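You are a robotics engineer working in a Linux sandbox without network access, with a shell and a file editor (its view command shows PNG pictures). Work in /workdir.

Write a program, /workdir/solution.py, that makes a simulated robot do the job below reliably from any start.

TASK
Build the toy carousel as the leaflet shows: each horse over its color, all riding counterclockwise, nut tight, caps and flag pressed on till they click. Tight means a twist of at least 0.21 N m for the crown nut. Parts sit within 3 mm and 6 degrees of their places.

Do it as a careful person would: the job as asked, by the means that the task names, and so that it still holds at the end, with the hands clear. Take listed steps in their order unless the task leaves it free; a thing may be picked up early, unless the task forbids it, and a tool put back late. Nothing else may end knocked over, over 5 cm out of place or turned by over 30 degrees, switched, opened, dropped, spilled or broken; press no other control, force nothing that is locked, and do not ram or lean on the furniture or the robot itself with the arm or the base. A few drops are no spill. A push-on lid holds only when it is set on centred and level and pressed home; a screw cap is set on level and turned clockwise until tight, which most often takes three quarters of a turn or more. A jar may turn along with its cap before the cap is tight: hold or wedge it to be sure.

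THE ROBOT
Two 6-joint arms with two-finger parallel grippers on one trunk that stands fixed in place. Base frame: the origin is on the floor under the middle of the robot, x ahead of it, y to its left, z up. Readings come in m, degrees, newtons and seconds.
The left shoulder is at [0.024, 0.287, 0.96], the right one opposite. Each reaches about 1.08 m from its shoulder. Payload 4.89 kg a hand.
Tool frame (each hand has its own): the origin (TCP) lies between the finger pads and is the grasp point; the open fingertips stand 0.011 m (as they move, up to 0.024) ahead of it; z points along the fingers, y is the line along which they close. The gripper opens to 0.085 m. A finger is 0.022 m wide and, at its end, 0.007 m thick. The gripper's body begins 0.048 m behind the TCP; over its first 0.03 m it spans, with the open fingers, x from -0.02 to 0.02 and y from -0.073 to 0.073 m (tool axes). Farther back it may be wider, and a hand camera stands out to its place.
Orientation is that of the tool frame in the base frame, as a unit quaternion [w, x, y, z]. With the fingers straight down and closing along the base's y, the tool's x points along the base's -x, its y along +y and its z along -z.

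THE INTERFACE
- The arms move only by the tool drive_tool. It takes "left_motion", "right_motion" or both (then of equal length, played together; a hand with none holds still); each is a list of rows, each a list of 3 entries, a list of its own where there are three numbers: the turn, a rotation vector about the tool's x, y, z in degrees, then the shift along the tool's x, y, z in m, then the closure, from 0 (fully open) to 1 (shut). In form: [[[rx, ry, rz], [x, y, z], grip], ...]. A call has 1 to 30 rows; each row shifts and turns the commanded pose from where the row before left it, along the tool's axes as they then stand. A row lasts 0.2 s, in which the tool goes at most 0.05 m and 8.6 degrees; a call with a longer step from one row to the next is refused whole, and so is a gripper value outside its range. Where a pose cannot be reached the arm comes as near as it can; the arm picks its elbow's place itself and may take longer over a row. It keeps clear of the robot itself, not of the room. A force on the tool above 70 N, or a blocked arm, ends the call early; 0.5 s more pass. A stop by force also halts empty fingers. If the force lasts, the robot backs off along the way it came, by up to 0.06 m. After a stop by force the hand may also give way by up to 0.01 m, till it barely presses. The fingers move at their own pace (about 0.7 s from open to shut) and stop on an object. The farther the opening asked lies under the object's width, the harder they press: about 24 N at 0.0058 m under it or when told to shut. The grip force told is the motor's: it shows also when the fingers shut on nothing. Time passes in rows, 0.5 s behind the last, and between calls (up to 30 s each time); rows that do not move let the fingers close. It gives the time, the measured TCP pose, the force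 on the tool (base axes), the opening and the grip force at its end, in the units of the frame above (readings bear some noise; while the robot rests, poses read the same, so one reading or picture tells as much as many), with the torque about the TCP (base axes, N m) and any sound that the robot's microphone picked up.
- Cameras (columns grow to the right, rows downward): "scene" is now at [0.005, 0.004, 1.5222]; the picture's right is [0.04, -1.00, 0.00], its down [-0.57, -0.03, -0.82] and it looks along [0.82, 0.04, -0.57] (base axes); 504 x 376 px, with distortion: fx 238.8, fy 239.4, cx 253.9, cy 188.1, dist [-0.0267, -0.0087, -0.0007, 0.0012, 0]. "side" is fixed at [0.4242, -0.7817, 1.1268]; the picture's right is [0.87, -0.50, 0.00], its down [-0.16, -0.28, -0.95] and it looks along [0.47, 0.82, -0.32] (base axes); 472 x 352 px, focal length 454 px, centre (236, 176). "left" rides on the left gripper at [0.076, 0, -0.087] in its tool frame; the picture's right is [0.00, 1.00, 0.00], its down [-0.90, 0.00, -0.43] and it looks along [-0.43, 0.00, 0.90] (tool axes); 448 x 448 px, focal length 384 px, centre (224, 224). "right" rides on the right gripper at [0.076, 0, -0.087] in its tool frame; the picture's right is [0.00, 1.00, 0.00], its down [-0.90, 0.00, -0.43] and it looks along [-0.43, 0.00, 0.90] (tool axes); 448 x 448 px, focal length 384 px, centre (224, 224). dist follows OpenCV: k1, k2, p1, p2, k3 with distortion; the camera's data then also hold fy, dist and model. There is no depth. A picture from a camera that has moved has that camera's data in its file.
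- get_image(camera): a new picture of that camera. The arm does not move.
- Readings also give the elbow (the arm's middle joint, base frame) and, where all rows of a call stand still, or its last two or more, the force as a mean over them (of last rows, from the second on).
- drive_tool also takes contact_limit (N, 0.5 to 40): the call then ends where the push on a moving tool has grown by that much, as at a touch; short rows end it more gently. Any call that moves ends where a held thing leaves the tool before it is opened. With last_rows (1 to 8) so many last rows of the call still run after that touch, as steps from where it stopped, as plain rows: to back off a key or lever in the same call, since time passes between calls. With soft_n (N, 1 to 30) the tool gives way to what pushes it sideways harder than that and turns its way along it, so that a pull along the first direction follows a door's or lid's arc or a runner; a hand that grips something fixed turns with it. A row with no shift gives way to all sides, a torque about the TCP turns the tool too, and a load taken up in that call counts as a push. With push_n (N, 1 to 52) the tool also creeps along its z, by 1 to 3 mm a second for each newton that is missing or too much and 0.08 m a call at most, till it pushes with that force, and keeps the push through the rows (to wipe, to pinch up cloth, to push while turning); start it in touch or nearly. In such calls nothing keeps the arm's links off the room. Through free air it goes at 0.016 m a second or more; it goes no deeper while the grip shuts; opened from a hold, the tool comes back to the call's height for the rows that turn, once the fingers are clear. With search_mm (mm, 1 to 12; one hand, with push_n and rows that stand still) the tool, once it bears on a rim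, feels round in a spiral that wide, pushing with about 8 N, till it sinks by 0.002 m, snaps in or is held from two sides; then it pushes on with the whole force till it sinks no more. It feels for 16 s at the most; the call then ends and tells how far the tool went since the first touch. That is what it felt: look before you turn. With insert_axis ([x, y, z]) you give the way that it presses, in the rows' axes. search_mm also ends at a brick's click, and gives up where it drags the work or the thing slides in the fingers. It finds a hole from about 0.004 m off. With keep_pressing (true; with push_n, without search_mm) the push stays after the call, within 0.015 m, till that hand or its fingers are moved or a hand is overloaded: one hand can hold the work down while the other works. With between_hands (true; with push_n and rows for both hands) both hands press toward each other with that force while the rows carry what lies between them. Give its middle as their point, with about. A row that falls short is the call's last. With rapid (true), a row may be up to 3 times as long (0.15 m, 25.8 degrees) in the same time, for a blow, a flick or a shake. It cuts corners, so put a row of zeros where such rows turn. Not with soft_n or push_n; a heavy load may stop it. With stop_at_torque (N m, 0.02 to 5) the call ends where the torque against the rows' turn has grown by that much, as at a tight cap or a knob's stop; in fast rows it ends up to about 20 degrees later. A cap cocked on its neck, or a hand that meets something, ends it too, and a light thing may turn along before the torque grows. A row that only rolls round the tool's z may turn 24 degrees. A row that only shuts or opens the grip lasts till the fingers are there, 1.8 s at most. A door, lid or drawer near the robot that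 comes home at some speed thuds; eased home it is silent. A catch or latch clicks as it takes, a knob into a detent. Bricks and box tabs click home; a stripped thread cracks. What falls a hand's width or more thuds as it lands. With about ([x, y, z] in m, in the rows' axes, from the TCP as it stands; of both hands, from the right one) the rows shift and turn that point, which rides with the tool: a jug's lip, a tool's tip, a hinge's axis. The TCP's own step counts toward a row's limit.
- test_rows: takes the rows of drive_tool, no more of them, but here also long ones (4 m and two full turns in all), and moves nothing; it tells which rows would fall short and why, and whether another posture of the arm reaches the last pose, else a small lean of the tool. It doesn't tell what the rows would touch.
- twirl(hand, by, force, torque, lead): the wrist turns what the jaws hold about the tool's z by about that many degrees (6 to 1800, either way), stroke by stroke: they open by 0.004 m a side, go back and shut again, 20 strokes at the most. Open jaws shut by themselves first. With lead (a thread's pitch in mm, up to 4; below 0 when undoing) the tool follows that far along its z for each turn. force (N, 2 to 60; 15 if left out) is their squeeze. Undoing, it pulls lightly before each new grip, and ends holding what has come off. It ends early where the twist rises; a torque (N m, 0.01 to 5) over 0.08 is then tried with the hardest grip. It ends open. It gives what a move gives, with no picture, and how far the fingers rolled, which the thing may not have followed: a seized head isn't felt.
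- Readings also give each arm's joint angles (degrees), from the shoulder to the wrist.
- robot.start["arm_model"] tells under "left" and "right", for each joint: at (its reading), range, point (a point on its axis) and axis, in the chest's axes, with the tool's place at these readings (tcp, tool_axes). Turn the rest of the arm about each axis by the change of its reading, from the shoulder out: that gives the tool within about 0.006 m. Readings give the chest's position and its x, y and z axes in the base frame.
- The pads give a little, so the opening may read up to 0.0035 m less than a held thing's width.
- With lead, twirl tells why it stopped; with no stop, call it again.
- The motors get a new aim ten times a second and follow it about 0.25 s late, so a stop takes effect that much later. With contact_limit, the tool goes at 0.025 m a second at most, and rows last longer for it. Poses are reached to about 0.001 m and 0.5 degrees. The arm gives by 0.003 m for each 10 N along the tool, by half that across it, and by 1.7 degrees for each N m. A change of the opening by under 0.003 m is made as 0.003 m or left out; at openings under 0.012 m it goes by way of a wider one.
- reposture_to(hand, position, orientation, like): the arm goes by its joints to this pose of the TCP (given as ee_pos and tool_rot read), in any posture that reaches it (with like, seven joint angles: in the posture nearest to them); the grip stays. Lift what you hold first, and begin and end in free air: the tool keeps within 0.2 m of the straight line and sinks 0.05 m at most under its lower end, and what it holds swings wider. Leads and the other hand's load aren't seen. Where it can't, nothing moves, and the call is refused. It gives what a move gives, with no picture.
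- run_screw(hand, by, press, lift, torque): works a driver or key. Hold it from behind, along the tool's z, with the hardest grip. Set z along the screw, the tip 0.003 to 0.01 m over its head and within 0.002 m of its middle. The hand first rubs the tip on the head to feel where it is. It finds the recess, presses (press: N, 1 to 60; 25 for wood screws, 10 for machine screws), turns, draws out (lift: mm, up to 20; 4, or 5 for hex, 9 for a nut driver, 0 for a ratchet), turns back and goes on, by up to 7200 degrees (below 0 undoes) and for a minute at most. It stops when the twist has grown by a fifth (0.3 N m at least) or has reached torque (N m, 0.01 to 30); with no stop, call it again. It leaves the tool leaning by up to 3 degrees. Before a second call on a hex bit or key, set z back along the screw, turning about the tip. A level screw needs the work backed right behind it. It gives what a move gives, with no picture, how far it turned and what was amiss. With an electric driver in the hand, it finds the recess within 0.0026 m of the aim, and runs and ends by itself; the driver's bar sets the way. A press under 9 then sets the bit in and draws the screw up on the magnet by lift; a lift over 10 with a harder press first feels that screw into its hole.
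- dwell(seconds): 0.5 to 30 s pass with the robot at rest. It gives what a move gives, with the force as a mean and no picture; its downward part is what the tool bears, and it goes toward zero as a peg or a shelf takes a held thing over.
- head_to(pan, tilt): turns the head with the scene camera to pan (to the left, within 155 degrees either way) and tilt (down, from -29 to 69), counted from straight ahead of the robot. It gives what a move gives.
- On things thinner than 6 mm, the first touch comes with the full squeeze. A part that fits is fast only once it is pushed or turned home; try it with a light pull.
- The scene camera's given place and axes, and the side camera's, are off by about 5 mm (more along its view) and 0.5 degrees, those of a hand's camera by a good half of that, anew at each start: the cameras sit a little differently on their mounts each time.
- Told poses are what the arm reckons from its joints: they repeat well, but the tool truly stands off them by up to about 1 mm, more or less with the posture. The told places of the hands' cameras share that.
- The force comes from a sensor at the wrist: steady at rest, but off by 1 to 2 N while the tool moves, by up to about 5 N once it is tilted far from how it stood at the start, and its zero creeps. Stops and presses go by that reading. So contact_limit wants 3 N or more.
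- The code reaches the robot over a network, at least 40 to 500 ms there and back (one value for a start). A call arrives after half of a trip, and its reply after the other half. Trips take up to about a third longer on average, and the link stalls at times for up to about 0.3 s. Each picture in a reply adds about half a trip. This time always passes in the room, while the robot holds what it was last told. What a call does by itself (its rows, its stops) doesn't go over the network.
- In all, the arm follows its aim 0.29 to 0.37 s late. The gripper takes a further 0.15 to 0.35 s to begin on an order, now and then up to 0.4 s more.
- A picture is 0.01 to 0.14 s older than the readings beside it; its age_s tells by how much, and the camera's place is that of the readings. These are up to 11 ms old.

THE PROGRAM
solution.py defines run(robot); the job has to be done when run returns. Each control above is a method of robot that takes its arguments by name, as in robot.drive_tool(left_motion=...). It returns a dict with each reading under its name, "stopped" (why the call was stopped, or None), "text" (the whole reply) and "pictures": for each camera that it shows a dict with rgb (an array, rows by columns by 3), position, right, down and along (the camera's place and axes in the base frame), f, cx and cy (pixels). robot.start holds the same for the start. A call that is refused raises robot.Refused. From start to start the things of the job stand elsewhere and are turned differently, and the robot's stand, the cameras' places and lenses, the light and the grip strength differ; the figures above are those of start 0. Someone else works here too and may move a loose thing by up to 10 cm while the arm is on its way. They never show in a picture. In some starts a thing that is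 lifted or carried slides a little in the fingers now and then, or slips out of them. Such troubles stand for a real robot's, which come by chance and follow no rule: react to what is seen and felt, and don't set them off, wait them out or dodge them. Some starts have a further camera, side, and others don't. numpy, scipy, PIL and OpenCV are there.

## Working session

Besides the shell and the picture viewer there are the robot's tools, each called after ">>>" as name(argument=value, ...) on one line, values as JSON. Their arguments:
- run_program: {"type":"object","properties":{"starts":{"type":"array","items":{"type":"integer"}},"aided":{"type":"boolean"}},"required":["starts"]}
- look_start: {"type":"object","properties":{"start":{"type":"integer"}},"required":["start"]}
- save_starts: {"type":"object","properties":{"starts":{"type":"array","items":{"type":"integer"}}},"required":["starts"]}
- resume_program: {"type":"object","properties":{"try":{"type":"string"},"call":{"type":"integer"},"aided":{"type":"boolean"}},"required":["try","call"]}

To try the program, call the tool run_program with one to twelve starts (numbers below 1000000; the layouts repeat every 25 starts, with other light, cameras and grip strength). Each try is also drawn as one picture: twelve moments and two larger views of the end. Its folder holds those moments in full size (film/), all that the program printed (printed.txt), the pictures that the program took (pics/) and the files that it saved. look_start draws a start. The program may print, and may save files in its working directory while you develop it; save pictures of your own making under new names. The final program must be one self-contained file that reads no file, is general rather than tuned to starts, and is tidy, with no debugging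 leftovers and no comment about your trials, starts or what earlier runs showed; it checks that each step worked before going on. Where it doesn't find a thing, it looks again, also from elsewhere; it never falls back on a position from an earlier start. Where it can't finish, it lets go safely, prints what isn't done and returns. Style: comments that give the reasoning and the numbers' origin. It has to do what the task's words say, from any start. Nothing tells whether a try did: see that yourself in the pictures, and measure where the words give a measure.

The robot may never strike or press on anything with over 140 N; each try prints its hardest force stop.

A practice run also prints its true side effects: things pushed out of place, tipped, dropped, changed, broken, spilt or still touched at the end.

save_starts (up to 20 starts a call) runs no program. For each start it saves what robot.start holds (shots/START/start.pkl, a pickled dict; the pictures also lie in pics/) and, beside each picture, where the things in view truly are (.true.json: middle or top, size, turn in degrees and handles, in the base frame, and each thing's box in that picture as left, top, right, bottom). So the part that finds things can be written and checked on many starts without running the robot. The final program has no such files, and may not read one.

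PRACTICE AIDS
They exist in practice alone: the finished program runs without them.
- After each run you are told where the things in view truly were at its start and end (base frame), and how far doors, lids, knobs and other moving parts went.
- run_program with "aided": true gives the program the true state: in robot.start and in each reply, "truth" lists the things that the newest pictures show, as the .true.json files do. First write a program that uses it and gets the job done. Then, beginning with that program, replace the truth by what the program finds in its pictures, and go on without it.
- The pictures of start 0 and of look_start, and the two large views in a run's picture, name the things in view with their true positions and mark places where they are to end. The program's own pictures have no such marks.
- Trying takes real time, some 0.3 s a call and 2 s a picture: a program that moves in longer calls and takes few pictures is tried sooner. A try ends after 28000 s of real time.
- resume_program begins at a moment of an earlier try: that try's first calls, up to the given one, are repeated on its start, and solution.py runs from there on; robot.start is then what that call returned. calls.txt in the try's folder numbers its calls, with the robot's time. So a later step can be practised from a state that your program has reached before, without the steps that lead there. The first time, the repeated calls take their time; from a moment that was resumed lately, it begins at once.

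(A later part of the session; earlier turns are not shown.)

```bash
cd /workdir; cat src/a_geom.py src/b_shapes.py src/c_arm.py
```

```text
from functools import cached_property
from itertools import islice, product

import cv2
import numpy as np
from scipy.ndimage import gaussian_filter1d
from scipy.spatial.transform import Rotation

MM = 1e-3
UP = np.array([0.0, 0.0, 1.0])


# ---------------------------------------------------------------------------------------
# Poses are 4 x 4 matrices (or stacks of them), lengths metres, angles degrees.
# ---------------------------------------------------------------------------------------

def pose(turn=(0, 0, 0), place=(0, 0, 0)):
    """A pose from a rotation vector (or a stack of them) and a position."""
    turn, place = np.broadcast_arrays(np.asarray(turn, float), np.asarray(place, float))
    T = np.zeros(turn.shape[:-1] + (4, 4))
    R = Rotation.from_rotvec(np.radians(turn).reshape(-1, 3)).as_matrix()
    T[..., :3, :3] = R.reshape(turn.shape + (3,))
    T[..., :3, 3] = place
    T[..., 3, 3] = 1
    return T


def shift(x=0.0, y=0.0, z=0.0):
    return pose(place=(x, y, z))


def spin(angle):
    return pose(np.multiply.outer(angle, UP))


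def pitch(angle):
    return pose(np.multiply.outer(angle, (0, 1, 0)))


def moved(T, by):
    """The pose T, shifted in the base frame."""
    T = T.copy()
    T[..., :3, 3] += by
    return T


def inv(T):
    return np.linalg.inv(T)


def put(T, points):
    """Points (n x 3) of a body, where the pose (or each of the poses) T puts them."""
    return points @ np.swapaxes(T[..., :3, :3], -1, -2) + T[..., None, :3, 3]


def turn_of(T):
    return Rotation.from_matrix(T[..., :3, :3]).as_rotvec(degrees=True)


def norm(v):
    return np.linalg.norm(v, axis=-1)


def unit(v):
    return v / np.maximum(norm(v)[..., None], 1e-12)


def wrap(angle):
    return (angle + 180) % 360 - 180


def bearing(v):
    return np.degrees(np.arctan2(v[..., 1], v[..., 0]))


def lean(T):
    """The angle between a body's z axis and the vertical."""
    return np.degrees(np.arccos(np.clip(T[..., 2, 2], -1, 1)))


def is_upright(T):
    """A part that leans by more than 8 degrees has fallen."""
    return lean(T) < 8


def stood_up(T, up=UP):
    """The nearest pose to T in which the body's direction up points upward."""
    now = T[:3, :3] @ unit(up)
    axis = unit(np.cross(now, UP)) if now[2] > -0.9999 else T[:3, 0]
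    return pose(axis * np.degrees(np.arccos(np.clip(now[2], -1, 1))), T[:3, 3]) @ moved(T, -T[:3, 3])


def grid(low, high, step):
    return np.stack(np.meshgrid(*(np.arange(a, b, step) for a, b in zip(low, high))), -1)


def chain(a, b, radius, count):
    """Balls (x, y, z, radius) in a row from a to b."""
    return np.c_[np.linspace(a, b, count), np.full(count, radius)]


# The tool with its fingers straight down, closing along the base's y.
DOWN = pitch(180)


def tool_at(place, heading=0.0, tilt=0.0):
    """The tool at a place; its fingers swing by tilt from straight down toward heading."""
    return moved(spin(heading) @ pitch(-np.asarray(tilt)) @ DOWN, place)


class Trouble(Exception):
    """A step did not work; the caller looks again and tries anew."""


# ---------------------------------------------------------------------------------------
# The kit. All figures here are millimetres, measured on the parts with the hand cameras.
# A part's frame has its origin under the middle of its bore and z up along the bore.
# ---------------------------------------------------------------------------------------

class Turned:
    """A solid of revolution. Each (r, z, colour) starts a stretch of its outline, which
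    runs outward along the bottom, up the side and inward along the top."""

    def __init__(self, outline, at=(0, 0, 0)):
        self.rz = np.array([p[:2] for p in outline], float) * MM
        self.colours = [p[2] for p in outline[:-1]]
        self.at = np.array(at, float) * MM

    def hits(self, eye, rays):
        """For each ray from eye: how far it goes to each stretch (inf where it misses)."""
        eye = eye - self.at
        (r0, z0), (dr, dz) = self.rz[:-1].T, np.diff(self.rz, axis=0).T
        flat, climb = rays[:, :2], rays[:, 2:]
        a, b, c = (flat ** 2).sum(1)[:, None], (flat @ eye[:2])[:, None], eye[:2] @ eye[:2]
        # On a cone's face, dz * radius equals u + v * distance: a quadratic.
        u, v = r0 * dz + dr * (eye[2] - z0), dr * climb
        root = dz ** 2 * (b * b - a * c) + a * u * u - 2 * b * u * v + c * v * v
        far = np.full(root.shape, np.inf)
        with np.errstate(all='ignore'):
            for sign in (1, -1):
                t = (u * v - dz ** 2 * b + sign * dz * np.sqrt(root)) / (dz ** 2 * a - v * v)
                r, z = np.sqrt(a * t * t + 2 * b * t + c) - r0, eye[2] + t * climb - z0
                along = (r * dr + z * dz) / (dr ** 2 + dz ** 2)
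                on = (t > 0) & (along >= 0) & (along <= 1) & (abs(r * dz - z * dr) < 1e-9)
                far = np.where(on & (t < far), t, far)
        return far

    def edges(self, eye, spacing):
        """Points on the lines that may show as edges from eye, with their directions."""
        eye = eye - self.at
        step = np.diff(self.rz, axis=0)
        out = unit(step[:, ::-1] * (1, -1))
        reach, toward = norm(eye[:2]), np.arctan2(eye[1], eye[0])
        points, directions = [], []
        for i, (r, z) in enumerate(self.rz):
            if r == 0:
                continue
            count = int(np.clip(2 * np.pi * r / spacing, 12, 120))
            a = np.arange(count) * 2 * np.pi / count
            sides = [k for k in (i - 1, i) if 0 <= k < len(step)]
            faces = [out[k, 0] * (reach * np.cos(a - toward) - r) + out[k, 1] * (eye[2] - z) > 0
                     for k in sides]
            plain = len(sides) == 2 and self.colours[i - 1] == self.colours[i]
            a = a[faces[0] ^ faces[1] if plain else faces[0] | faces[-1]]
            points.append(np.c_[r * np.cos(a), r * np.sin(a), z + 0 * a])
            directions.append(np.c_[-np.sin(a), np.cos(a), 0 * a])
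        for (r, z), (dr, dz), (nr, nz) in zip(self.rz, step, out):
            cosine = (r * nr - nz * (eye[2] - z)) / (nr * reach) if nr > 0.01 else 2
            if abs(cosine) < 1:
                count = int(np.hypot(dr, dz) / spacing) + 1
                s = (np.arange(count)[:, None] + 0.5) / count
                for a in (toward + np.arccos(cosine), toward - np.arccos(cosine)):
                    way = np.array([dr * np.cos(a), dr * np.sin(a), dz])
                    points.append((r * np.cos(a), r * np.sin(a), z) + s * way)
                    directions.append(unit(way) + 0 * s)
        return np.vstack(points) + self.at, np.vstack(directions)

    def corners(self):
        a = np.radians(np.arange(0, 360, 22.5))
        return np.vstack([np.c_[r * np.cos(a), r * np.sin(a), z + 0 * a]
                          for r, z in self.rz if r > 0]) + self.at


class Plate:
    """An outline in x and z, drawn out between two values of y."""

    def __init__(self, outline, y, colour):
        self.xz = np.array(outline, float) * MM
        self.y = np.array(y, float) * MM
        self.colours = [colour]

    def hits(self, eye, rays):
        start, step = self.xz - eye[::2], np.roll(self.xz, -1, 0) - self.xz
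        x, y, z = rays.T[:, :, None]
        with np.errstate(all='ignore'):
            # Seen along y, a ray crosses the outline at t. Between the two faces it is
            # inside after an odd number of crossings (counted from its far end).
            across = x * step[:, 1] - z * step[:, 0]
            t = (start[:, 0] * step[:, 1] - start[:, 1] * step[:, 0]) / across
            along = (start[:, 0] * z - start[:, 1] * x) / across
            first, last = np.sort((self.y - eye[1]) / y, axis=1).T[:, :, None]
            first = np.maximum(first, 0)
            crossed = (along >= 0) & (along < 1) & (t > first)
            far = np.where(crossed, t, np.inf).min(1, keepdims=True)
            far = np.where(crossed.sum(1, keepdims=True) % 2, first, far)
        return np.where(far < last, far, np.inf)

    def edges(self, eye, spacing):
        front, back = self.corners().reshape(2, -1, 3)
        starts = np.vstack([front, back, front])
        steps = np.vstack([np.roll(front, -1, 0), np.roll(back, -1, 0), back]) - starts
        counts = (norm(steps) / spacing).astype(int) + 1
        line = np.repeat(np.arange(len(steps)), counts)
        s = np.concatenate([(np.arange(n) + 0.5) / n for n in counts])
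        return starts[line] + s[:, None] * steps[line], unit(steps)[line]

    def corners(self):
        return np.vstack([np.insert(self.xz, 1, y, axis=1) for y in self.y])


def box(x, y, z, colour):
    return Plate([(x[0], z[0]), (x[1], z[0]), (x[1], z[1]), (x[0], z[1])], y, colour)


class Shape:
    """Solids for the cameras, and balls that cover them for keeping clear. The heart is the
    height of the patch of colour that it is found by, if that isn't at its middle."""

    def __init__(self, solids, balls=None, is_round=False, heart=None):
        self.solids, self.is_round = solids, is_round
        self.balls = None if balls is None else np.vstack(balls) * MM
        self.corners = np.vstack([s.corners() for s in solids])
        self.middle = (self.corners.min(0) + self.corners.max(0)) / 2
        self.heart = self.middle if heart is None else heart * MM * UP
        self.radius = norm(self.corners - self.middle).max() * 1.03
        self.height = self.corners[:, 2].max()
        self.colours = [c for s in solids for c in s.colours]


def ring_of_balls(r, z, radius, count):
    a = np.arange(count) * 2 * np.pi / count
    return np.c_[r * np.cos(a), r * np.sin(a), z + 0 * a, radius + 0 * a]


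# The discs in their order round the deck, counterclockwise from the deck's -y.
COLOURS = ('pink', 'blue', 'yellow', 'green', 'white')
SEATS = {c: spin(72 * k - 90) @ shift(72 * MM) for k, c in enumerate(COLOURS)}
RACK_HOLES = [shift(48 * MM * k, 0, 5 * MM) for k in range(-2, 3)]
DECK_TOP = 30 * MM
ROD_OUTLINE = [(3.75, 189, 'gold'), (2.9, 189, 'gold'), (2.9, 204, 'gold'), (2.1, 206, 'gold'),
               (0, 206, None)]

# The leaflet's steps in their order. For each kind of part: the height of its seat, how far
# above the seat it first meets its pin or hole, and how far above it stops when it is only
# set on (caps and flag are then pressed home, the nut is screwed down).
STEPS = {
    'column': (30, 176, 0),
    'pole': (10, 20, 0),
    'horse': (44, 54.5, 0),
    'cap': (109, 9.5, 2),
    'canopy': (124, 71, 0),
    'nut': (179.4, 26.6, 7.5),
    'flag': (196.3, 9.7, 2),
}


def seat_of(kind, disc):
    """A part's place in the deck's frame, over a disc or (None) on the rod. A quarter turn
    from the outward direction makes a horse ride counterclockwise."""
    return shift(z=STEPS[kind][0] * MM) @ (SEATS[disc] @ spin(90) if disc else shift())


DECK = Shape(
    [Turned([(105.6, 0, 'red'), (105.6, 8, 'red'), (103.6, 10, 'red'), (100, 10, 'wood'),
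             (100, 28.3, 'wood'), (98.2, 30, 'wood'), (3.75, 30, 'gold'), *ROD_OUTLINE])]
    + [Turned([(18.9, 0, c), (4.05, 0, 'dark'), (0, 0, None)], SEATS[c][:3, 3] / MM + 30.2 * UP)
       for c in COLOURS],
    [ring_of_balls(90, 16, 16, 24)], is_round=True, heart=28)
ROD_END = Shape([Turned([(3.75, 165, 'gold'), *ROD_OUTLINE])], is_round=True)
RACK = Shape(
    [box((-115, 115), (-22, 22), (0, 23.8), 'wood')]
    + [Turned([(4.85, 0, 'dark'), (0, 0, None)], (48 * k, 0, 23.9)) for k in range(-2, 3)],
    [chain((-104, y, 12), (104, y, 12), 12, 15) for y in (-11, 11)])
COLUMN = Shape(
    [Turned([(0, 0, 'dark'), (4.4, 0, 'cream'), (18.3, 0, 'cream'), (19.1, 0.8, 'cream'),
             (19.1, 8, 'red'), (19.1, 17, 'cream'), (19.1, 48, 'red'), (19.1, 57, 'cream'),
             (19.1, 88, 'red'), (19.1, 97, 'cream'), (19.1, 104.2, 'cream'),
             (18.3, 105, 'cream'), (4.4, 105, 'dark'), (0, 105, None)])],
    [chain((0, 0, 19), (0, 0, 86), 19, 6)], is_round=True)
POLE = Shape(
    [Turned([(0, 0, 'gold'), (3.8, 0, 'gold'), (3.8, 41, 'gold'), (7.15, 41, 'gold'),
             (7.15, 53.2, 'gold'), (3.8, 53.2, 'gold'), (3.8, 104.4, 'gold'),
             (2.5, 108.5, 'gold'), (0, 108.5, None)])],
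    [chain((0, 0, 4), (0, 0, 105), 4, 18), chain((0, 0, 45), (0, 0, 49), 7.2, 2)],
    is_round=True)
CAP = Shape(
    [Turned([(0, 0, 'dark'), (4, 0, 'red'), (8.6, 0, 'red'), (8.85, 12, 'red'),
             (8.35, 13.8, 'red'), (6.4, 15.7, 'red'), (3.75, 16.5, 'red'), (0, 16.5, None)])],
    [[(0, 0, 8.3, 8.9)]], is_round=True)
CANOPY = Shape(
    [Turned([(104.4, 0, 'stripes'), (104.4, 13.4, 'stripes'), (60, 25.6, 'stripes'),
             (14.85, 41.4, 'blue'), (14.85, 55.4, 'blue'), (4.4, 55.4, 'dark'), (0, 55.4, None)])],
    [ring_of_balls(97, 8, 8, 40), ring_of_balls(60, 14, 12, 16), [(0, 0, 41, 15)]],
    is_round=True, heart=50)
NUT = Shape(
    [Turned([(0, 0, 'dark'), (4.05, 0, 'gold'), (10, 0, 'gold'), (10, 2.5, 'gold'),
             (13.5, 2.5, 'gold'), (13.5, 12.6, 'gold'), (4.05, 12.6, 'dark'), (0, 12.6, None)])],
    [ring_of_balls(7.5, 6.3, 6.3, 8)], is_round=True)
FLAG = Shape(
    [Turned([(0, 0, 'dark'), (3.1, 0, 'blue'), (9.5, 0, 'blue'), (9.5, 12.7, 'blue'),
             (8.3, 14.8, 'blue'), (5.3, 16.6, 'blue'), (1.05, 16.6, 'gold'),
             (1.05, 43.3, 'gold'), (0, 43.3, None)]),
     Plate([(0.5, 27.3), (25.8, 34.8), (0.5, 41.7)], (-0.4, 0.4), 'gold')],
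    [[(0, 0, 8.5, 9.5)], chain((0, 0, 20), (0, 0, 42), 2, 7), chain((4, 0, 31), (24, 0, 35), 2, 5),
     chain((4, 0, 39), (18, 0, 36), 2, 4)], heart=9)


def horse_shape(colour):
    """The horse looks along its x axis."""
    body = [(-28.6, 0), (-20.2, 0), (-16.9, 12), (-10.9, 20), (11.3, 20), (16.3, 11.8), (18.5, 0),
            (26.8, 0), (24.8, 15.3), (26.7, 32.3), (24.5, 43.3), (26.4, 45.2), (34.8, 42.5),
            (37.1, 46.3), (37.5, 48.8), (25.1, 59.6), (22.2, 65.3), (19.2, 59.3), (13.1, 53.1),
            (8.4, 39.3), (-17.9, 39.3), (-20.7, 38.4), (-26.2, 32.4), (-24.4, 15.7)]
    tail = [(-24.1, 35.6), (-31, 36.1), (-33.7, 34.3), (-36.5, 26.4), (-33.8, 15), (-29.7, 28.5)]
    mane = [(8.6, 41.3), (6.8, 43.4), (10, 54.2), (15.2, 60.8), (19.6, 60.7), (12.8, 53.4)]
    return Shape(
        [Plate(body, (-7.85, 7.85), colour), Plate(tail, (-3.45, 3.45), 'brown'),
         Plate(mane, (-3.45, 3.45), 'brown'), box((-9.9, 8.1), (-8, 8), (26.5, 38.8), 'gold'),
         Turned([(4.7, 0, 'dark'), (0, 0, None)], (0, 0, 39.4))],
        [chain((-28, 0, 30), (20, 0, 32), 8, 7), chain((16, 0, 50), (22, 0, 60), 8, 2),
         [(31, 0, 49, 8)], chain((-23, 0, 8), (-19, 0, 19), 8, 2),
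         chain((22, 0, 8), (19, 0, 19), 8, 2)])


class Part:
    """One thing on the table, with what is known of it."""

    def __init__(self, kind, shape, colour, name=None):
        self.kind, self.shape, self.colour, self.name = kind, shape, colour, name or kind
        self.pose = None        # where it was last seen
        self.lost = True        # it isn't there, or hasn't been seen yet
        self.fallen = False     # it may lie in any way
        self.on = None          # the rack or the deck, if that carries it
        self.disc = None        # the colour that it stands over, or is on its way to
        self.fast = False       # it has clicked, or is tight
        self.clicks = 0         # how many clicks had been heard before it was put on
        self.tries = 0          # how often it was pressed or turned since then,
        self.nudges = 0         # and how often it was set right

    def middle(self):
        return put(self.pose, self.shape.middle[None])[0]

    def posts(self, T=None):
        """Upright cylinders (x, y, top, radius), standing on the table, that cover it."""
        T = self.pose if T is None else T
        if self.shape.is_round and is_upright(T):
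            rz = self.shape.solids[0].rz
            rz = np.vstack([np.linspace(a, b, 2 + int(min(abs(b - a)) / (2 * MM)))
                            for a, b in zip(rz, rz[1:])])
            rz = np.unique(rz, axis=0)
            rz = rz[(rz[:, None] <= rz).all(2).sum(1) == 1]
            return np.c_[put(T, rz[:, 1:] * UP), rz[:, 0]]
        balls = self.shape.balls
        return np.c_[put(T, balls[:, :3]) + balls[:, 3:] * UP, balls[:, 3]]


def make_kit():
    """All parts, the big ones first: once found, they aren't mistaken for smaller ones."""
    return ([Part('deck', DECK, 'wood'), Part('canopy', CANOPY, 'blue'), Part('rack', RACK, 'wood'),
             Part('column', COLUMN, 'cream')]
            + [Part('horse', horse_shape(c), c, c + ' horse') for c in COLOURS]
            + [Part('pole', POLE, 'gold') for _ in COLOURS]
            + [Part('flag', FLAG, 'blue'), Part('nut', NUT, 'gold')]
            + [Part('cap', CAP, 'red') for _ in COLOURS])


def trace(start, rays, bodies):
    """The colour that each ray meets first on the bodies, given as (shape, pose), and how far
    it goes till then."""
    colour, distance = np.full(len(rays), '', 'U8'), np.full(len(rays), np.inf)
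    for shape, T in bodies:
        eye, local = (start - T[:3, 3]) @ T[:3, :3], rays @ T[:3, :3]
        to_middle = shape.middle - eye
        near = np.flatnonzero(to_middle @ to_middle - (local @ to_middle) ** 2 < shape.radius ** 2)
        if len(near):
            far = np.hstack([solid.hits(eye, local[near]) for solid in shape.solids])
            nearer = far.min(1) < distance[near]
            near, far = near[nearer], far[nearer]
            distance[near], colour[near] = far.min(1), np.array(shape.colours)[far.argmin(1)]
    return colour, distance


def clearance(centres, radii, posts):
    """The least gap between a set of balls (... x n x 3) and the posts. As the posts reach
    down to the table, what is clear in one pose is also clear anywhere straight above it."""
    gap = np.full(centres.shape[:-1], 0.1)
    for x, y, top, radius in posts:
        above = centres[..., 2] - top
        near = above < radii + 0.03
        aside = np.hypot(centres[..., 0][near] - x, centres[..., 1][near] - y) - radius
        above = above[near]
        away = np.where(above > 0, np.hypot(np.maximum(aside, 0), above), aside)
        gap[near] = np.minimum(gap[near], away)
    return (gap - radii).min(-1)


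# ---------------------------------------------------------------------------------------
# The arms.
# ---------------------------------------------------------------------------------------

WIDE_OPEN = 85 * MM
ROW_SHIFT, ROW_TURN = 0.045, 8.0    # a little under what one row of drive_tool may do
CAMERA_PLACE, CAMERA_AXIS = np.array([76, 0, -87]) * MM, np.array([-0.43, 0, 0.903])
GIVE = np.array([0.15, 0.15, 0.3]) * MM     # for each newton, along the tool's axes


def fingertip(opening):
    """How far the tips stand ahead of the TCP: the pads swing on links 57.2 mm long, and
    the tips go from 11 mm (open) to 24 mm (shut)."""
    return np.sqrt((57.2 * MM) ** 2 - (opening / 2 - 4.7 * MM) ** 2) - 33 * MM + max(
        0.0, opening - 34 * MM) * 0.02 - 0.2 * MM


def hand_balls(opening):
    """Balls that cover fingers, links, body and camera (tool frame; measured in pictures
    that one hand took of the other). The pads are 22 x 37.5 x 7.5 mm."""
    h, t = opening / 2 / MM, fingertip(opening) / MM
    heel, knuckle = (h + 20, t - 49), (52 + min(h, 20) * 0.35, -62 - h * 0.6)
    finger = np.vstack(
        [chain((x, h + 3.75, t - 3.75), (x, h + 3.75, t - 34), 3.75, 5) for x in (-7.5, 0, 7.5)]
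        + [chain((0, h + 7, t - 13), (0, h + 7, t - 33), 7, 3)]
        + [chain((x, h + 12, t - 40), (x, *heel), 7.5, 2) for x in (-6, 6)]
        + [chain((x, *heel), (x, *knuckle), 8, 4)[1:] for x in (-6, 6)]
        + [chain((x, h + 8, t - 44), (x, 12.7, -77), 6.5, 5) for x in (-13, 13)]
        + [[(0, 10, -66, 18), (0, 24, -82, 21)]])
    body = [chain((0, 0, -110), (0, 0, -260), 40, 6),
            [(-38, 0, -102, 23), (81, 0, -100, 21), (55, 0, -114, 16)]]
    return np.vstack([finger, finger * (1, -1, 1, 1), *body]) * MM


def finger_shape(opening):
    """What the fingers hide from their own camera, a little oversize except at the pads."""
    h, t = opening / 2 / MM, fingertip(opening) / MM
    solids = []
    for s in (-1, 1):
        solids.append(box((-11, 11), sorted((s * h, s * (h + 9))), (t - 39, t + 0.5), 'finger'))
        for x, inner, outer, front, back in (
                (9, h + 5, h + 16, t - 5, t - 36), (14, h + 4, h + 30, t - 33, t - 60),
                (21, h + 0.5, h + 16, t - 36, t - 60), (15, h + 4, h / 2 + 48, t - 47, t - 80),
                (21, min(h, 6), 76, -48, -70)):
            solids.append(box((-x, x), sorted((s * inner, s * outer)), (back, front), 'finger'))
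    return Shape(solids)


class Arm:
    """One arm: its kinematics, and its motions as lists of tool poses."""

    def __init__(self, robot, name):
        self.robot, self.name, self.reading = robot, name, robot.start
        self.side = 1 if name == 'right' else -1
        model = robot.start['arm_model'][name]
        joint, axis = np.array(model['point']), np.array(model['axis'])
        self.base = joint[0] + robot.start['chest position']
        self.limits = np.delete(model['range'], 2, axis=0)
        link = np.diff(np.vstack([joint, model['tcp']]), axis=0)
        self.upper, self.fore = norm(np.cross(link[2:4], axis[1]))
        self.offset = abs((joint[5] - joint[0]) @ axis[1])
        self.wrist = abs(link[5] @ axis[5])
        self.hand = norm(np.cross(link[5] + link[6], axis[5]))
        self.aim = self.measured()    # rows count from the commanded pose, so it is kept here
        self.opening = min(self.read('gripper_width'), WIDE_OPEN)
        self.load = None              # the part in the fingers,
        self.grasp = None             # its pose in the tool frame,
        self.taken = None             # that pose as it was when the fingers shut,
        self.width = None             # and the opening that it keeps them at
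        self.origin = None            # where that part was taken, and from what
        self.idle_force = np.zeros(3)     # what the wrist read when the hand was last free
        self.clicks = 0
        self.eye = Eye()

    def read(self, what):
        return np.array(self.reading[f'{self.name}_{what}'])

    def measured(self):
        turn = Rotation.from_quat(np.roll(self.read('tool_rot'), -1))
        return pose(turn.as_rotvec(degrees=True), self.read('ee_pos'))

    def height(self, T):
        """How far the held part is above the pose T."""
        return (self.measured() @ self.grasp)[2, 3] - T[2, 3]

    def joints(self, T):
        """The six joint angles for tool poses, elbow up; the elbow's is nan out of reach."""
        x, z = T[..., :3, 0], T[..., :3, 2]
        wrist = T[..., :3, 3] - self.hand * z - self.base
        with np.errstate(invalid='ignore'):
            swing = (np.arctan2(wrist[..., 1], wrist[..., 0])
                     - self.side * np.arcsin(self.offset / norm(wrist[..., :2])))
            ahead = np.stack([np.cos(swing), np.sin(swing), 0 * swing], -1)
            across = np.cross(UP, ahead)
            link = unit(np.cross(z, across))
            end = wrist - self.wrist * link
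            u, v = (end * ahead).sum(-1), end[..., 2]
            elbow = np.arccos((u * u + v * v - self.upper ** 2 - self.fore ** 2)
                              / (2 * self.upper * self.fore))
        shoulder = np.arctan2(u, v) - np.arctan2(self.fore * np.sin(elbow),
                                                 self.upper + self.fore * np.cos(elbow))
        nod = shoulder + elbow + np.arctan2(link[..., 2], (link * ahead).sum(-1))
        sway = np.pi / 2 - self.side * np.arcsin(np.clip((z * across).sum(-1), -1, 1))
        roll = np.arctan2((np.cross(x, link) * z).sum(-1), -(link * x).sum(-1))
        return np.degrees(np.stack(
            [self.side * swing, shoulder, elbow, nod, sway, self.side * roll], -1))

    def posture(self, joints):
        """The tool poses for joint angles, and the middles of balls along the outer arm."""
        swing, shoulder, elbow, nod, sway, roll = np.moveaxis(np.radians(joints), -1, 0)[..., None]
        ahead = np.cos(swing) * (1, 0, 0) + np.sin(swing) * (0, self.side, 0)
        across = np.cross(UP, ahead)
        fore = np.sin(shoulder + elbow) * ahead + np.cos(shoulder + elbow) * UP
        end = self.base + self.upper * (np.sin(shoulder) * ahead + np.cos(shoulder) * UP)
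        end = end + self.fore * fore
        link = np.cos(nod - shoulder - elbow) * ahead + np.sin(nod - shoulder - elbow) * UP
        z = np.sin(sway) * np.cross(across, link) + self.side * np.cos(sway) * across
        x = -np.cos(roll) * link - self.side * np.sin(roll) * np.cross(z, link)
        knee = end + self.side * self.offset * across
        wrist = knee + self.wrist * link
        T = pose(place=wrist + self.hand * z)
        T[..., :3, :3] = np.stack([x, np.cross(z, x), z], -1)
        return T, np.stack([end - 0.16 * fore, end - 0.08 * fore, end, (end + knee) / 2, knee,
                            (knee + wrist) / 2, wrist], -2)

    def reaches(self, joints):
        """Within the ranges, the elbow not straight, the wrist away from its singular pose."""
        inside = (joints > self.limits[:, 0] + 4) & (joints < self.limits[:, 1] - 4)
        return inside.all(-1) & (joints[..., 2] > 9) & (abs(joints[..., 4] - 90) < 65)

    def listen(self, reply):
        sounds = ' '.join(line for line in reply['text'].split('\n') if 'heard' in line)
        self.clicks += 'snap' in sounds or 'click' in sounds
        return reply

    def note(self, reading):
        self.reading = self.listen(reading)
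        return reading['stopped']

    def holds(self):
        return (self.read('gripper_width') > self.width - 4 * MM
                and 'left the tool' not in (self.reading['stopped'] or ''))

    def play(self, poses=(), rest=2, touch=None):
        """Drive through the poses, then rest: the arm follows about 0.35 s late. With touch
        (N) it stops at a contact of that force, and tells whether it did."""
        closure = float(np.clip(1 - self.opening / WIDE_OPEN, 0, 1))
        poses = [self.aim, *poses]
        poses = np.array(poses + [poses[-1]] * rest)
        steps = inv(poses[:-1]) @ poses[1:]
        rows = [[turn.tolist(), step[:3, 3].tolist(), closure]
                for turn, step in zip(turn_of(steps), steps)]
        for chunk in np.array_split(np.arange(len(rows)), -(-len(rows) // 30)):
            stop = self.note(self.robot.drive_tool(
                **{self.name + '_motion': [rows[i] for i in chunk]},
                **({'contact_limit': touch} if touch else {})))
            self.aim = poses[chunk[-1] + 1]
            if self.load and not self.holds():
                stop = f'the {self.load.name} slipped out of the fingers'
            elif stop and 'as much as was asked' in stop:
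                # The commanded pose stays on its line, as far along as the tool got.
                ahead = self.read('ee_pos') - poses[:, :3, 3]
                row, way = norm(ahead).argmin(), unit(ahead[0] - ahead[-1])
                self.aim = moved(poses[row], way * (ahead[row] @ way))
                return True
            if stop or 'out of reach' in self.reading['text']:
                self.aim = self.measured()
                raise Trouble(stop or 'a pose was out of reach')
        return False

    def feel_for_hole(self):
        """The robot's own spiral search, straight down; the grip stays shut."""
        self.note(self.robot.drive_tool(
            **{self.name + '_motion': [[[0, 0, 0], [0, 0, 0], 1]] * 3},
            push_n=10, search_mm=5, insert_axis=(-self.aim[2, :3]).tolist()))
        self.aim = self.measured()
        if not self.holds():
            raise Trouble(f'the {self.load.name} slipped out of the fingers')

    def nudge(self, by, step=ROW_SHIFT, touch=None):
        return self.play(self.line(moved(self.aim, by), step), touch=touch)

    def line(self, goal, step=ROW_SHIFT, start=None):
        """Poses on the straight way to goal."""
        start = self.aim if start is None else start
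        turn, way = turn_of(inv(start) @ goal), goal[:3, 3] - start[:3, 3]
        count = int(max(norm(way) / step, norm(turn) / ROW_TURN)) + 1
        s = np.arange(1, count + 1)[:, None] / count
        return list(moved(start @ pose(s * turn), s * way))

    def sweep(self, first, last):
        """Joint angles on the straight way between two postures, a row apart. Going by the
        joints keeps the way within reach and never winds the wrist past its stops."""
        T = self.posture(np.linspace(first, last, 21))[0]
        steps = inv(T[:-1]) @ T[1:]
        pace = max(norm(steps[:, :3, 3]).max() / ROW_SHIFT, norm(turn_of(steps)).max() / ROW_TURN)
        return np.linspace(first, last, int(20 * pace) + 2)[1:]

    def through(self, postures, start):
        """Poses that lead from start through the postures."""
        poses = [start]
        for joints in postures:
            poses += self.line(self.posture(joints)[0], start=poses[-1])
        return poses[1:]

    def set_opening(self, opening):
        """A row that only moves the fingers lasts till they are there."""
        self.opening = opening
        self.play(rest=1)
```

```bash
cd /workdir; cat src/d_sight.py
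```

```text
# ---------------------------------------------------------------------------------------
# Seeing: the hand cameras' pictures are compared with the parts' shapes.
# ---------------------------------------------------------------------------------------

# Colours are taken as logarithms of their ratio to the table's, which cancels a camera's
# cast. Each has: red less green, blue less green, the spread of that away from grey and
# across, and the least and most brightness. Shine and blur make a colour paler.
PALETTE = {
    'table': (0.00, 0.00, 0.030, 0.030, -1.0, 0.35),
    'white': (0.09, 0.05, 0.040, 0.045, -0.8, 0.60),
    'wood': (0.30, -0.27, 0.080, 0.045, -0.9, 0.30),
    'yellow': (0.30, -0.90, 0.270, 0.120, -1.6, 0.50),
    'red': (0.98, 0.04, 0.270, 0.110, -1.6, 0.35),
    'pink': (0.54, 0.32, 0.140, 0.070, -1.3, 0.50),
    'blue': (-0.35, 0.61, 0.220, 0.090, -1.6, 0.35),
    'green': (-0.62, -0.36, 0.230, 0.080, -1.6, 0.20),
    'dark': (0.22, -0.08, 0.220, 0.180, -4.0, -0.65),
}
GREY = np.array([0.08, 0.07])
SHOWS_AS = {'': ('table',), 'gold': ('yellow',), 'cream': ('white',), 'brown': ('dark',),
            'finger': ('dark',), 'stripes': ('red', 'white'), **{c: (c,) for c in PALETTE}}


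def shows_as(colours):
    """For each of the kit's colours, a row that marks its entries of the palette."""
    names, index = np.unique(colours, return_inverse=True)
    rows = [[c in SHOWS_AS[name] for c in PALETTE] for name in names]
    return np.array(rows, np.float32).reshape(-1, len(PALETTE))[index]


def nudged(T, step, pivot):
    """T turned by step[:3] (degrees) about the pivot, and shifted by step[3:] (mm)."""
    return pose(step[:3], pivot + step[3:] * MM) @ moved(T, -pivot)


def freedom(turn, place, axes=np.eye(3)):
    """How far a pose may be off: turns (degrees) and shifts (mm) along the given axes."""
    return np.kron(np.eye(2), axes) * np.r_[turn, place]


def solve(misses, x, scale, weight):
    """Gauss-Newton steps that make misses(x) (pixels) small. Those far over scale count
    little, and x is in units of its own uncertainty, so zero is its best prior guess."""
    for _ in range(4):
        miss = misses(x)
        slope = np.array([misses(x + step) - miss for step in np.eye(len(x)) * 1e-3]) / 1e-3
        trust = weight / (1 + (miss / scale) ** 2) / scale ** 2
        x = x - np.linalg.solve(slope * trust @ slope.T + np.eye(len(x)), slope * trust @ miss + x)
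    return x


class Eye:
    """A hand's camera: where it is told to sit on the tool, how far it truly is off that,
    and in which colour and at which height it shows the table."""

    def __init__(self):
        self.error, self.table_colour, self.table_height = shift(), None, None
        self.mount, self.count = np.zeros((4, 4)), 0

    def note(self, tool, camera):
        """The tool's readings are noisier than the camera's, so the mount is a mean."""
        self.count += 1
        self.mount += (inv(tool) @ camera - self.mount) / self.count
        self.mount[:3, :3] = Rotation.from_matrix(self.mount[:3, :3]).as_matrix()

    def learn_table(self, rgb):
        """In a picture from over the table, its hue is the commonest among the bright ones."""
        rgb = cv2.GaussianBlur(rgb, (0, 0), 1.5).reshape(-1, 3)
        rgb = rgb[rgb.max(1) > 70]
        hue = np.log((rgb[:, ::2] + 6) / (rgb[:, 1:2] + 6))
        counts, steps, _ = np.histogram2d(*hue.T, bins=100, range=[(-0.5, 0.5)] * 2)
        peak = np.unravel_index(cv2.GaussianBlur(counts, (0, 0), 1).argmax(), counts.shape)
        self.table_colour = rgb[norm(hue - steps[list(peak)] - 0.005) < 0.03].mean(0)


class View:
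    """A picture from a hand's camera."""

    def __init__(self, picture, eye, opening):
        self.eye, self.rgb = eye, np.asarray(picture['rgb'], np.float32)
        self.focal = picture['f']
        self.centre = np.array([picture['cx'], picture['cy']]) - 0.5   # to pixel middles
        self.size = np.array(self.rgb.shape[1::-1])
        axes = np.transpose([picture['right'], picture['down'], picture['along']])
        self.told = pose(Rotation.from_matrix(axes).as_rotvec(degrees=True), picture['position'])
        self.fingers = finger_shape(opening)

    @property
    def camera(self):
        return self.told @ self.eye.error

    @property
    def tool(self):
        return self.told @ inv(self.eye.mount)

    @cached_property
    def odds(self):
        """For each pixel, how likely it is to show each colour of the palette."""
        q = np.log((cv2.GaussianBlur(self.rgb, (0, 0), 0.7) + 6) / (self.eye.table_colour + 6))
        hue, light = q[..., ::2] - q[..., 1:2], q.max(-1)
        odds = []
        for u, v, along, across, least, most in PALETTE.values():
            way, off = unit((u, v) - GREY), hue - (u, v)
            miss = ((off @ way / along) ** 2 + (off @ (-way[1], way[0]) / across) ** 2
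                    + ((light - np.clip(light, least, most)) / 0.08) ** 2)
            odds.append((1 + miss / 8) ** -5 / (along * across) ** 0.5)
        odds = np.stack(odds, -1)
        return (odds / (odds.sum(-1, keepdims=True) + 1e-3)).astype(np.float32)

    def project(self, points, camera=None):
        camera = self.camera if camera is None else camera
        seen = (points - camera[:3, 3]) @ camera[:3, :3]
        return seen[..., :2] / np.maximum(seen[..., 2:], 1e-3) * self.focal + self.centre

    def rays(self, pixels):
        flat = (pixels - self.centre) / self.focal
        return unit(np.concatenate([flat, np.ones_like(flat[..., :1])], -1)) @ self.camera[:3, :3].T

    def on_level(self, pixels, height):
        """Where the pixels' rays come down to that height."""
        rays, start = self.rays(pixels), self.camera[:3, 3]
        return start + rays * (height - start[2]) / np.minimum(rays[..., 2:], -1e-3)

    def inside(self, pixels, margin=0):
        return ((pixels >= margin) & (pixels <= self.size - 1 - margin)).all(-1)

    def sample(self, image, pixels):
        """The image's values at pixels (n x m x 2)."""
        return np.stack([cv2.remap(np.ascontiguousarray(image[..., k]), pixels.astype(np.float32),
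                                   None, cv2.INTER_LINEAR, borderMode=cv2.BORDER_REPLICATE)
                         for k in range(image.shape[-1])], -1)

    def trace(self, pixels, bodies):
        found = trace(self.camera[:3, 3], self.rays(pixels.reshape(-1, 2)), bodies)
        return [values.reshape(pixels.shape[:-1]) for values in found]

    def shows(self, part):
        """Whether some of the part may be in the picture."""
        depth = (part.middle() - self.camera[:3, 3]) @ self.camera[:3, 2]
        return depth > 0.02 and self.inside(self.project(part.middle()),
                                            -part.shape.radius * self.focal / depth)


class Outline:
    """The edges of a shape at the pose T that should show in a view, and where each truly
    lies within reach (pixels) of there."""

    def __init__(self, view, shape, T, others, reach):
        self.view = view
        eye = put(inv(T), view.camera[None, :3, 3])[0]
        spacing = max(3.5 * norm(eye - shape.middle) / view.focal, shape.radius / 35)
        points, ways = map(np.vstack, zip(*[s.edges(eye, spacing) for s in shape.solids]))
        pixels = view.project(put(T, points))
        normals = unit(view.project(put(T, points + ways * 1e-4)) - pixels)[:, ::-1] * (1, -1)
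        # An edge counts if it parts two colours, each 2.5 pixels wide, with nothing before it.
        probes = pixels[:, None] + np.array([-2.5, -0.4, 0.4, 2.5])[:, None] * normals[:, None]
        own, depth = view.trace(probes, [(shape, T)])
        behind, beyond = view.trace(probes, [*others, (view.fingers, view.tool)])
        colour, distance = np.where(depth < beyond, own, behind), norm(points - eye)
        real = ((own[:, 1] != own[:, 2]) & (colour[:, 0] == colour[:, 1])
                & (colour[:, 2] == colour[:, 3]) & (depth[:, 1:3].min(1) > distance - 6 * MM))
        sides = shows_as(colour[:, 1]), shows_as(colour[:, 2])
        real &= (sides[0] * sides[1]).sum(1) == 0
        keep = real & (beyond.min(1) > distance - 3 * MM) & view.inside(pixels, 4)
        self.share = keep.sum() / max(real.sum(), 1)
        self.points, self.normals, self.expected = points[keep], normals[keep], pixels[keep]
        self.found, self.ground = self.expected, 0.0
        self.contrast = self.clear = np.zeros(keep.sum())
        if keep.any():
            self.measure([side[keep] for side in sides], depth[keep, 1:3] < np.inf, reach)

    def measure(self, sides, own, reach):
        """Along each normal, the place where the one colour gives way to the other; then,
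        close by, the steepest change, which blur doesn't shift."""
        steps = np.arange(-2 * int(reach + 4), 2 * int(reach + 4) + 1) / 2
        line = self.expected[:, None] + steps[:, None] * self.normals[:, None]
        odds, rgb = self.view.sample(self.view.odds, line), self.view.sample(self.view.rgb, line)
        # The part's own colour is sure; what lies behind it may be unknown.
        weights = (own + 0.4) / (own + 0.4).sum(1, keepdims=True)
        lead = np.einsum('nsc,nc->ns', odds, sides[0] * weights[:, :1] - sides[1] * weights[:, 1:])
        # A hole shows by being darker than its rim, also in the hand's deep shadow.
        lead += 0.6 * np.log(rgb.max(-1) + 6) * (sides[1] - sides[0])[:, -1:]
        drop = -gaussian_filter1d(lead, 3.0, axis=1, order=1, mode='nearest') * 3.0 * 2.507
        rows = np.arange(len(drop))
        at = np.argmax(drop * (abs(steps) <= reach) * (1 - 0.3 * abs(steps) / reach), axis=1)
        at = np.clip(at, 5, len(steps) - 6)
        change = unit(rgb[rows, at + 5] - rgb[rows, at - 5])
        slope = gaussian_filter1d(np.einsum('nsc,nc->ns', rgb, change), 1.6, axis=1, order=1)
        peak = np.argmax(slope * (abs(steps - steps[at][:, None]) <= 2), axis=1)
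        peak = np.clip(peak, 1, len(steps) - 2)
        a, b, c = (slope[rows, peak + k] for k in (-1, 0, 1))
        offset = steps[peak] + np.clip((a - c) / np.minimum(a - 2 * b + c, -1e-6), -1, 1) / 4
        self.found = self.expected + offset[:, None] * self.normals
        self.contrast = np.minimum(drop[rows, at], 1)
        self.clear = np.clip(self.contrast / 0.25 - 0.6, 0, 1)
        # How much of the table that should lie round the part is there.
        bare = np.r_[odds[sides[0][:, 0] > 0, 0, 0], odds[sides[1][:, 0] > 0, -1, 0]]
        self.ground = (bare.sum() + 2) / (len(bare) + 2)

    def misses(self, T, camera=None):
        pixels = self.view.project(put(T, self.points), camera)
        return ((pixels - self.found) * self.normals).sum(1)

    def weights(self):
        """Neighbouring edge points err alike: together they count as 25 at the most."""
        return self.clear * min(1, 25 / max(self.clear.sum(), 1))

    def support(self, T):
        """The share of the edges that lie where the pose T puts them, and a finer measure,
        of places and colours, to choose between poses by."""
        miss, count = self.misses(T), max(len(self.points), 12)
        return (np.clip(2.5 - abs(miss), 0, 1) @ self.clear / count,
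                1 / (1 + miss ** 2) @ self.contrast / count)


class Fit:
    """A shape's pose, drawn onto its edges in some views, from the guess T and within free."""

    def __init__(self, views, shape, T, others, free, reach=10, pivot=None):
        def misses(x):
            return np.concatenate([o.misses(nudged(T, free @ x, pivot)) for o in outlines])

        pivot = put(T, shape.heart[None])[0] if pivot is None else pivot
        x, self.pose = np.zeros(free.shape[1]), T
        for wide in [r for r in (24, 16, 10, 6, 4, 2.5, 2.5) if r <= reach]:
            outlines = [Outline(view, shape, self.pose, others, wide) for view in views]
            x = solve(misses, x, max(wide / 4, 0.5), np.hstack([o.weights() for o in outlines]))
            self.pose = nudged(T, free @ x, pivot)
        counts = [len(o.points) + 1e-6 for o in outlines]
        self.support, self.agreement, self.ground = np.average(
            [(*o.support(self.pose), o.ground) for o in outlines], axis=0, weights=counts)
        self.share, self.count = max(o.share for o in outlines), sum(counts)
        self.strain = norm(x)       # how far it went from the guess, in units of free


# The flag lies on its side, rolled till its pennant meets the table. The rest stand upright.
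FLAG_RESTS = [pitch(90) @ spin(roll) for roll in (80, -80, 130, -130, 180)]


def set_down(shape, T, place):
    """The shape, turned as T is, with its middle over place and its lowest point on it."""
    T = moved(T, -T[:3, 3])
    lowest = put(T, shape.corners)[:, 2].min()
    return moved(T, place - np.r_[put(T, shape.middle[None])[0, :2], lowest])


def has_heading(part, T):
    """Whether turning the part about the vertical makes a difference."""
    return part.kind == 'deck' or not part.shape.is_round or abs(T[2, 2]) < 0.99


def slack(part, T, place=4.0, height=0.0):
    """What is uncertain in the pose T of a part that lies still."""
    free = freedom((0, 0, 8 * has_heading(part, T)), (place, place, height))
    if part.kind == 'flag' and not is_upright(T):
        free[:3, 0] = 20 * T[:3, 2]                     # it rolls
    if part.kind == 'pole' and not is_upright(T):
        free[:3, 1] = 2.5 * np.cross(T[:3, 2], UP)      # it seesaws on its collar
    return free


def stray_blobs(view, part, others, level):
    """The middles of patches in the part's colour that nothing known accounts for and that
    are big enough, largest first."""
    own = shows_as([part.colour])[0]
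    mask = (view.odds @ own)[::2, ::2] > 0.55
    pixels = np.argwhere(mask)[:, ::-1] * 2.0
    for off in ((0, 0), (3, 3), (3, -3), (-3, 3), (-3, -3)):
        colour, _ = view.trace(pixels + off, [*others, (view.fingers, view.tool)])
        pixels = pixels[(colour != 'finger') & (shows_as(colour) @ own == 0)]
    mask = np.zeros(mask.shape, np.uint8)
    mask[tuple((pixels.T[::-1] / 2).astype(int))] = 1
    mask = cv2.morphologyEx(mask, cv2.MORPH_OPEN, np.ones((2, 2), np.uint8))
    _, _, stats, middles = cv2.connectedComponentsWithStats(mask)
    middles, area = middles[1:] * 2, stats[1:, 4] * 4
    size = part.shape.radius * view.focal / norm(view.on_level(middles, level) - view.camera[:3, 3])
    fits = (area > 0.04 * size ** 2) & (area < 6 * size ** 2) & (size > 7)
    return middles[fits][np.argsort(-area[fits])]


class Patch:
    """The piece of a view round a point, with how much each of a part's colours would explain
    there that isn't explained yet. The part's heart may be off the point by leeway."""

    def __init__(self, view, part, others, point, leeway):
        self.view, self.shape = view, part.shape
        self.middle, distance = view.project(point), norm(point - view.camera[:3, 3])
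        radius = 1.2 * part.shape.radius * view.focal / distance
        step = max(radius / 22, 1)
        reach = np.round(np.array([radius, radius + leeway * view.focal / distance]) / step) * step
        self.inner, self.wide = (grid(self.middle - r, self.middle + r, step) for r in reach)
        colour, depth = view.trace(self.wide, [*others, (view.fingers, view.tool)])
        odds = view.sample(view.odds, self.wide)
        known = (odds * shows_as(colour.ravel()).reshape(odds.shape)).sum(-1)
        seen = view.inside(self.wide) & (depth > distance - leeway)
        self.gains = {c: np.float32(seen * (odds @ shows_as([c])[0] - known))
                      for c in {'dark', *part.shape.colours}}
        # A bore keeps the part's hue, but is a good deal darker than the rest of it.
        light = np.log(view.sample(view.rgb, self.wide).max(-1) + 6)
        own = np.maximum(self.gains[part.colour], 0)
        shade = np.clip(np.average(light, weights=own ** 2 + 1e-9) - light, 0, 0.7)
        self.gains['dark'] += np.float32(6 * shade * (own + np.maximum(self.gains['dark'], 0)))

    def match(self, T):
        """The part is drawn once at T and slid to where it explains the most. Gives how much
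        that is, also as a share of the drawing, and the pixel of its heart."""
        drawn, _ = self.view.trace(self.inner, [(self.shape, T)])
        score = sum(cv2.matchTemplate(gain, np.float32(drawn == c), cv2.TM_CCORR)
                    for c, gain in self.gains.items())
        by = self.wide[np.unravel_index(score.argmax(), score.shape)] - self.inner[0, 0]
        return score.max(), score.max() / max((drawn != '').sum(), 1), self.middle + by


def turned(part, rest):
    """A way to lie, at all headings."""
    return spin(np.arange(0, 360 if has_heading(part, rest) else 1, 15)) @ rest


def attitudes(part):
    """All ways for a part to be turned, so close that a fit finds the true one from the next."""
    step = 15 if part.shape.is_round else 30
    return np.concatenate([turned(part, pitch(tilt) @ spin(roll)) for tilt in range(0, 181, step)
                           for roll in range(0, 360 if tilt % 180 else 1, step)
                           if roll == 0 or not part.shape.is_round])


def distinct(part, scored, count):
    """The best few of some (score, pose) pairs that are turned 12 degrees or more apart."""
    poses, axes = [], slice(0 if has_heading(part, shift()) else 2, 3)
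    for _, T in sorted(scored, key=lambda pair: -pair[0]):
        if len(poses) < count and all((T * U)[:3, axes].sum(0).min() < 0.978 for U in poses):
            poses.append(T)
    return poses


def guesses(view, part, others, blob, level, ways, count):
    """The likeliest poses near a blob for a part that lies on a level in one of these ways."""
    shape, scored = part.shape, []
    patch = Patch(view, part, others, view.on_level(blob, level + shape.heart[2]),
                  0.7 * shape.radius)
    for T in ways:
        T = set_down(shape, T, level * UP)
        heart = put(T, shape.heart[None])[0]
        score, filled, pixel = patch.match(moved(T, view.on_level(blob, heart[2]) - heart))
        if filled > 0.25:
            scored.append((score, moved(T, view.on_level(pixel, heart[2]) - heart)))
    return distinct(part, scored, count)


def tumbled(views, part, others, point):
    """The best fit near a point for a part that may be propped up in any way. Each attitude
    is matched in each view, and placed where the lines of sight to its matches cross."""
    def matches(T):
        return zip(*(patch.match(T) for patch in patches))

    shape, scored = part.shape, []
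    patches = [Patch(view, part, others, point, 0.7 * shape.radius + 0.02) for view in views]
    eyes = np.array([view.camera[:3, 3] - point for view in views])[..., None]
    for T in attitudes(part):
        T = moved(T, point - put(T, shape.heart[None])[0])
        scores, _, pixels = matches(T)
        rays = np.array([view.rays(pixel) for view, pixel in zip(views, pixels)])
        across = np.eye(3) - rays[:, :, None] * rays[:, None]
        by = np.linalg.solve(across.sum(0) + 1e-3 * np.eye(3), (across @ eyes).sum(0))
        miss = np.linalg.norm(across @ (eyes - by)) / (0.25 * shape.radius)
        scored.append((sum(scores) / (1 + miss ** 2), moved(T, by[:, 0])))
    fits = [Fit(views, shape, T, others, freedom((10, 10, 10), (4, 4, 4)), 16)
            for T in distinct(part, scored, 12)]
    # A cap's outline is much the same however it lies, so the colours inside it count most.
    return max(fits, key=lambda fit: fit.agreement * sum(next(matches(fit.pose))) ** 3)


def search(views, part, others, level, rests, height=0.0):
    """The part's fit, wherever in the first view it lies on that level (give or take height,
    in mm); None if it doesn't show. The deck is big enough to be told by a part of it."""
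    support, shown = (0.45, 0.3) if part.kind == 'deck' else (0.55, 0.62)
    for blob in stray_blobs(views[0], part, others, level)[:6]:
        fits = [Fit(views, part.shape, T, others, slack(part, T, 4 + height, height),
                    16 if height else 6)
                for rest in rests for T in guesses(views[0], part, others, blob, level,
                                                   turned(part, rest), 2 + 4 // len(rests))]
        fits = [f for f in fits
                if f.support > support and f.support * f.share > shown and f.ground > 0.45]
        if fits:
            return max(fits, key=lambda f: f.agreement)
    return None


def calibrate(eye, views, T):
    """Finds the camera's error on its mount, and the deck's pose (guess: T), that agree with
    views from several sides. Gives that pose and the support in the worst view. The mount
    is said to be off by about 3 mm and 0.3 degrees."""
    def error(x):
        return pose(x[:3] * 0.3, x[3:6] * 3 * MM)

    def deck(x):
        return nudged(T, np.r_[0, 0, x[6] * 5, x[7:] * 10], T[:3, 3])

    def misses(x):
        return np.concatenate([o.misses(deck(x), o.view.told @ error(x)) for o in outlines])

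    x = np.r_[turn_of(eye.error) / 0.3, eye.error[:3, 3] / (3 * MM), np.zeros(4)]
    for reach in (16, 10, 6, 4, 2.5, 2.5):
        outlines = [Outline(view, DECK, deck(x), [], reach) for view in views]
        x = solve(misses, x, max(reach / 4, 0.5), np.concatenate([o.weights() for o in outlines]))
        eye.error = error(x)
    return deck(x), min(o.support(deck(x))[0] for o in outlines)
```

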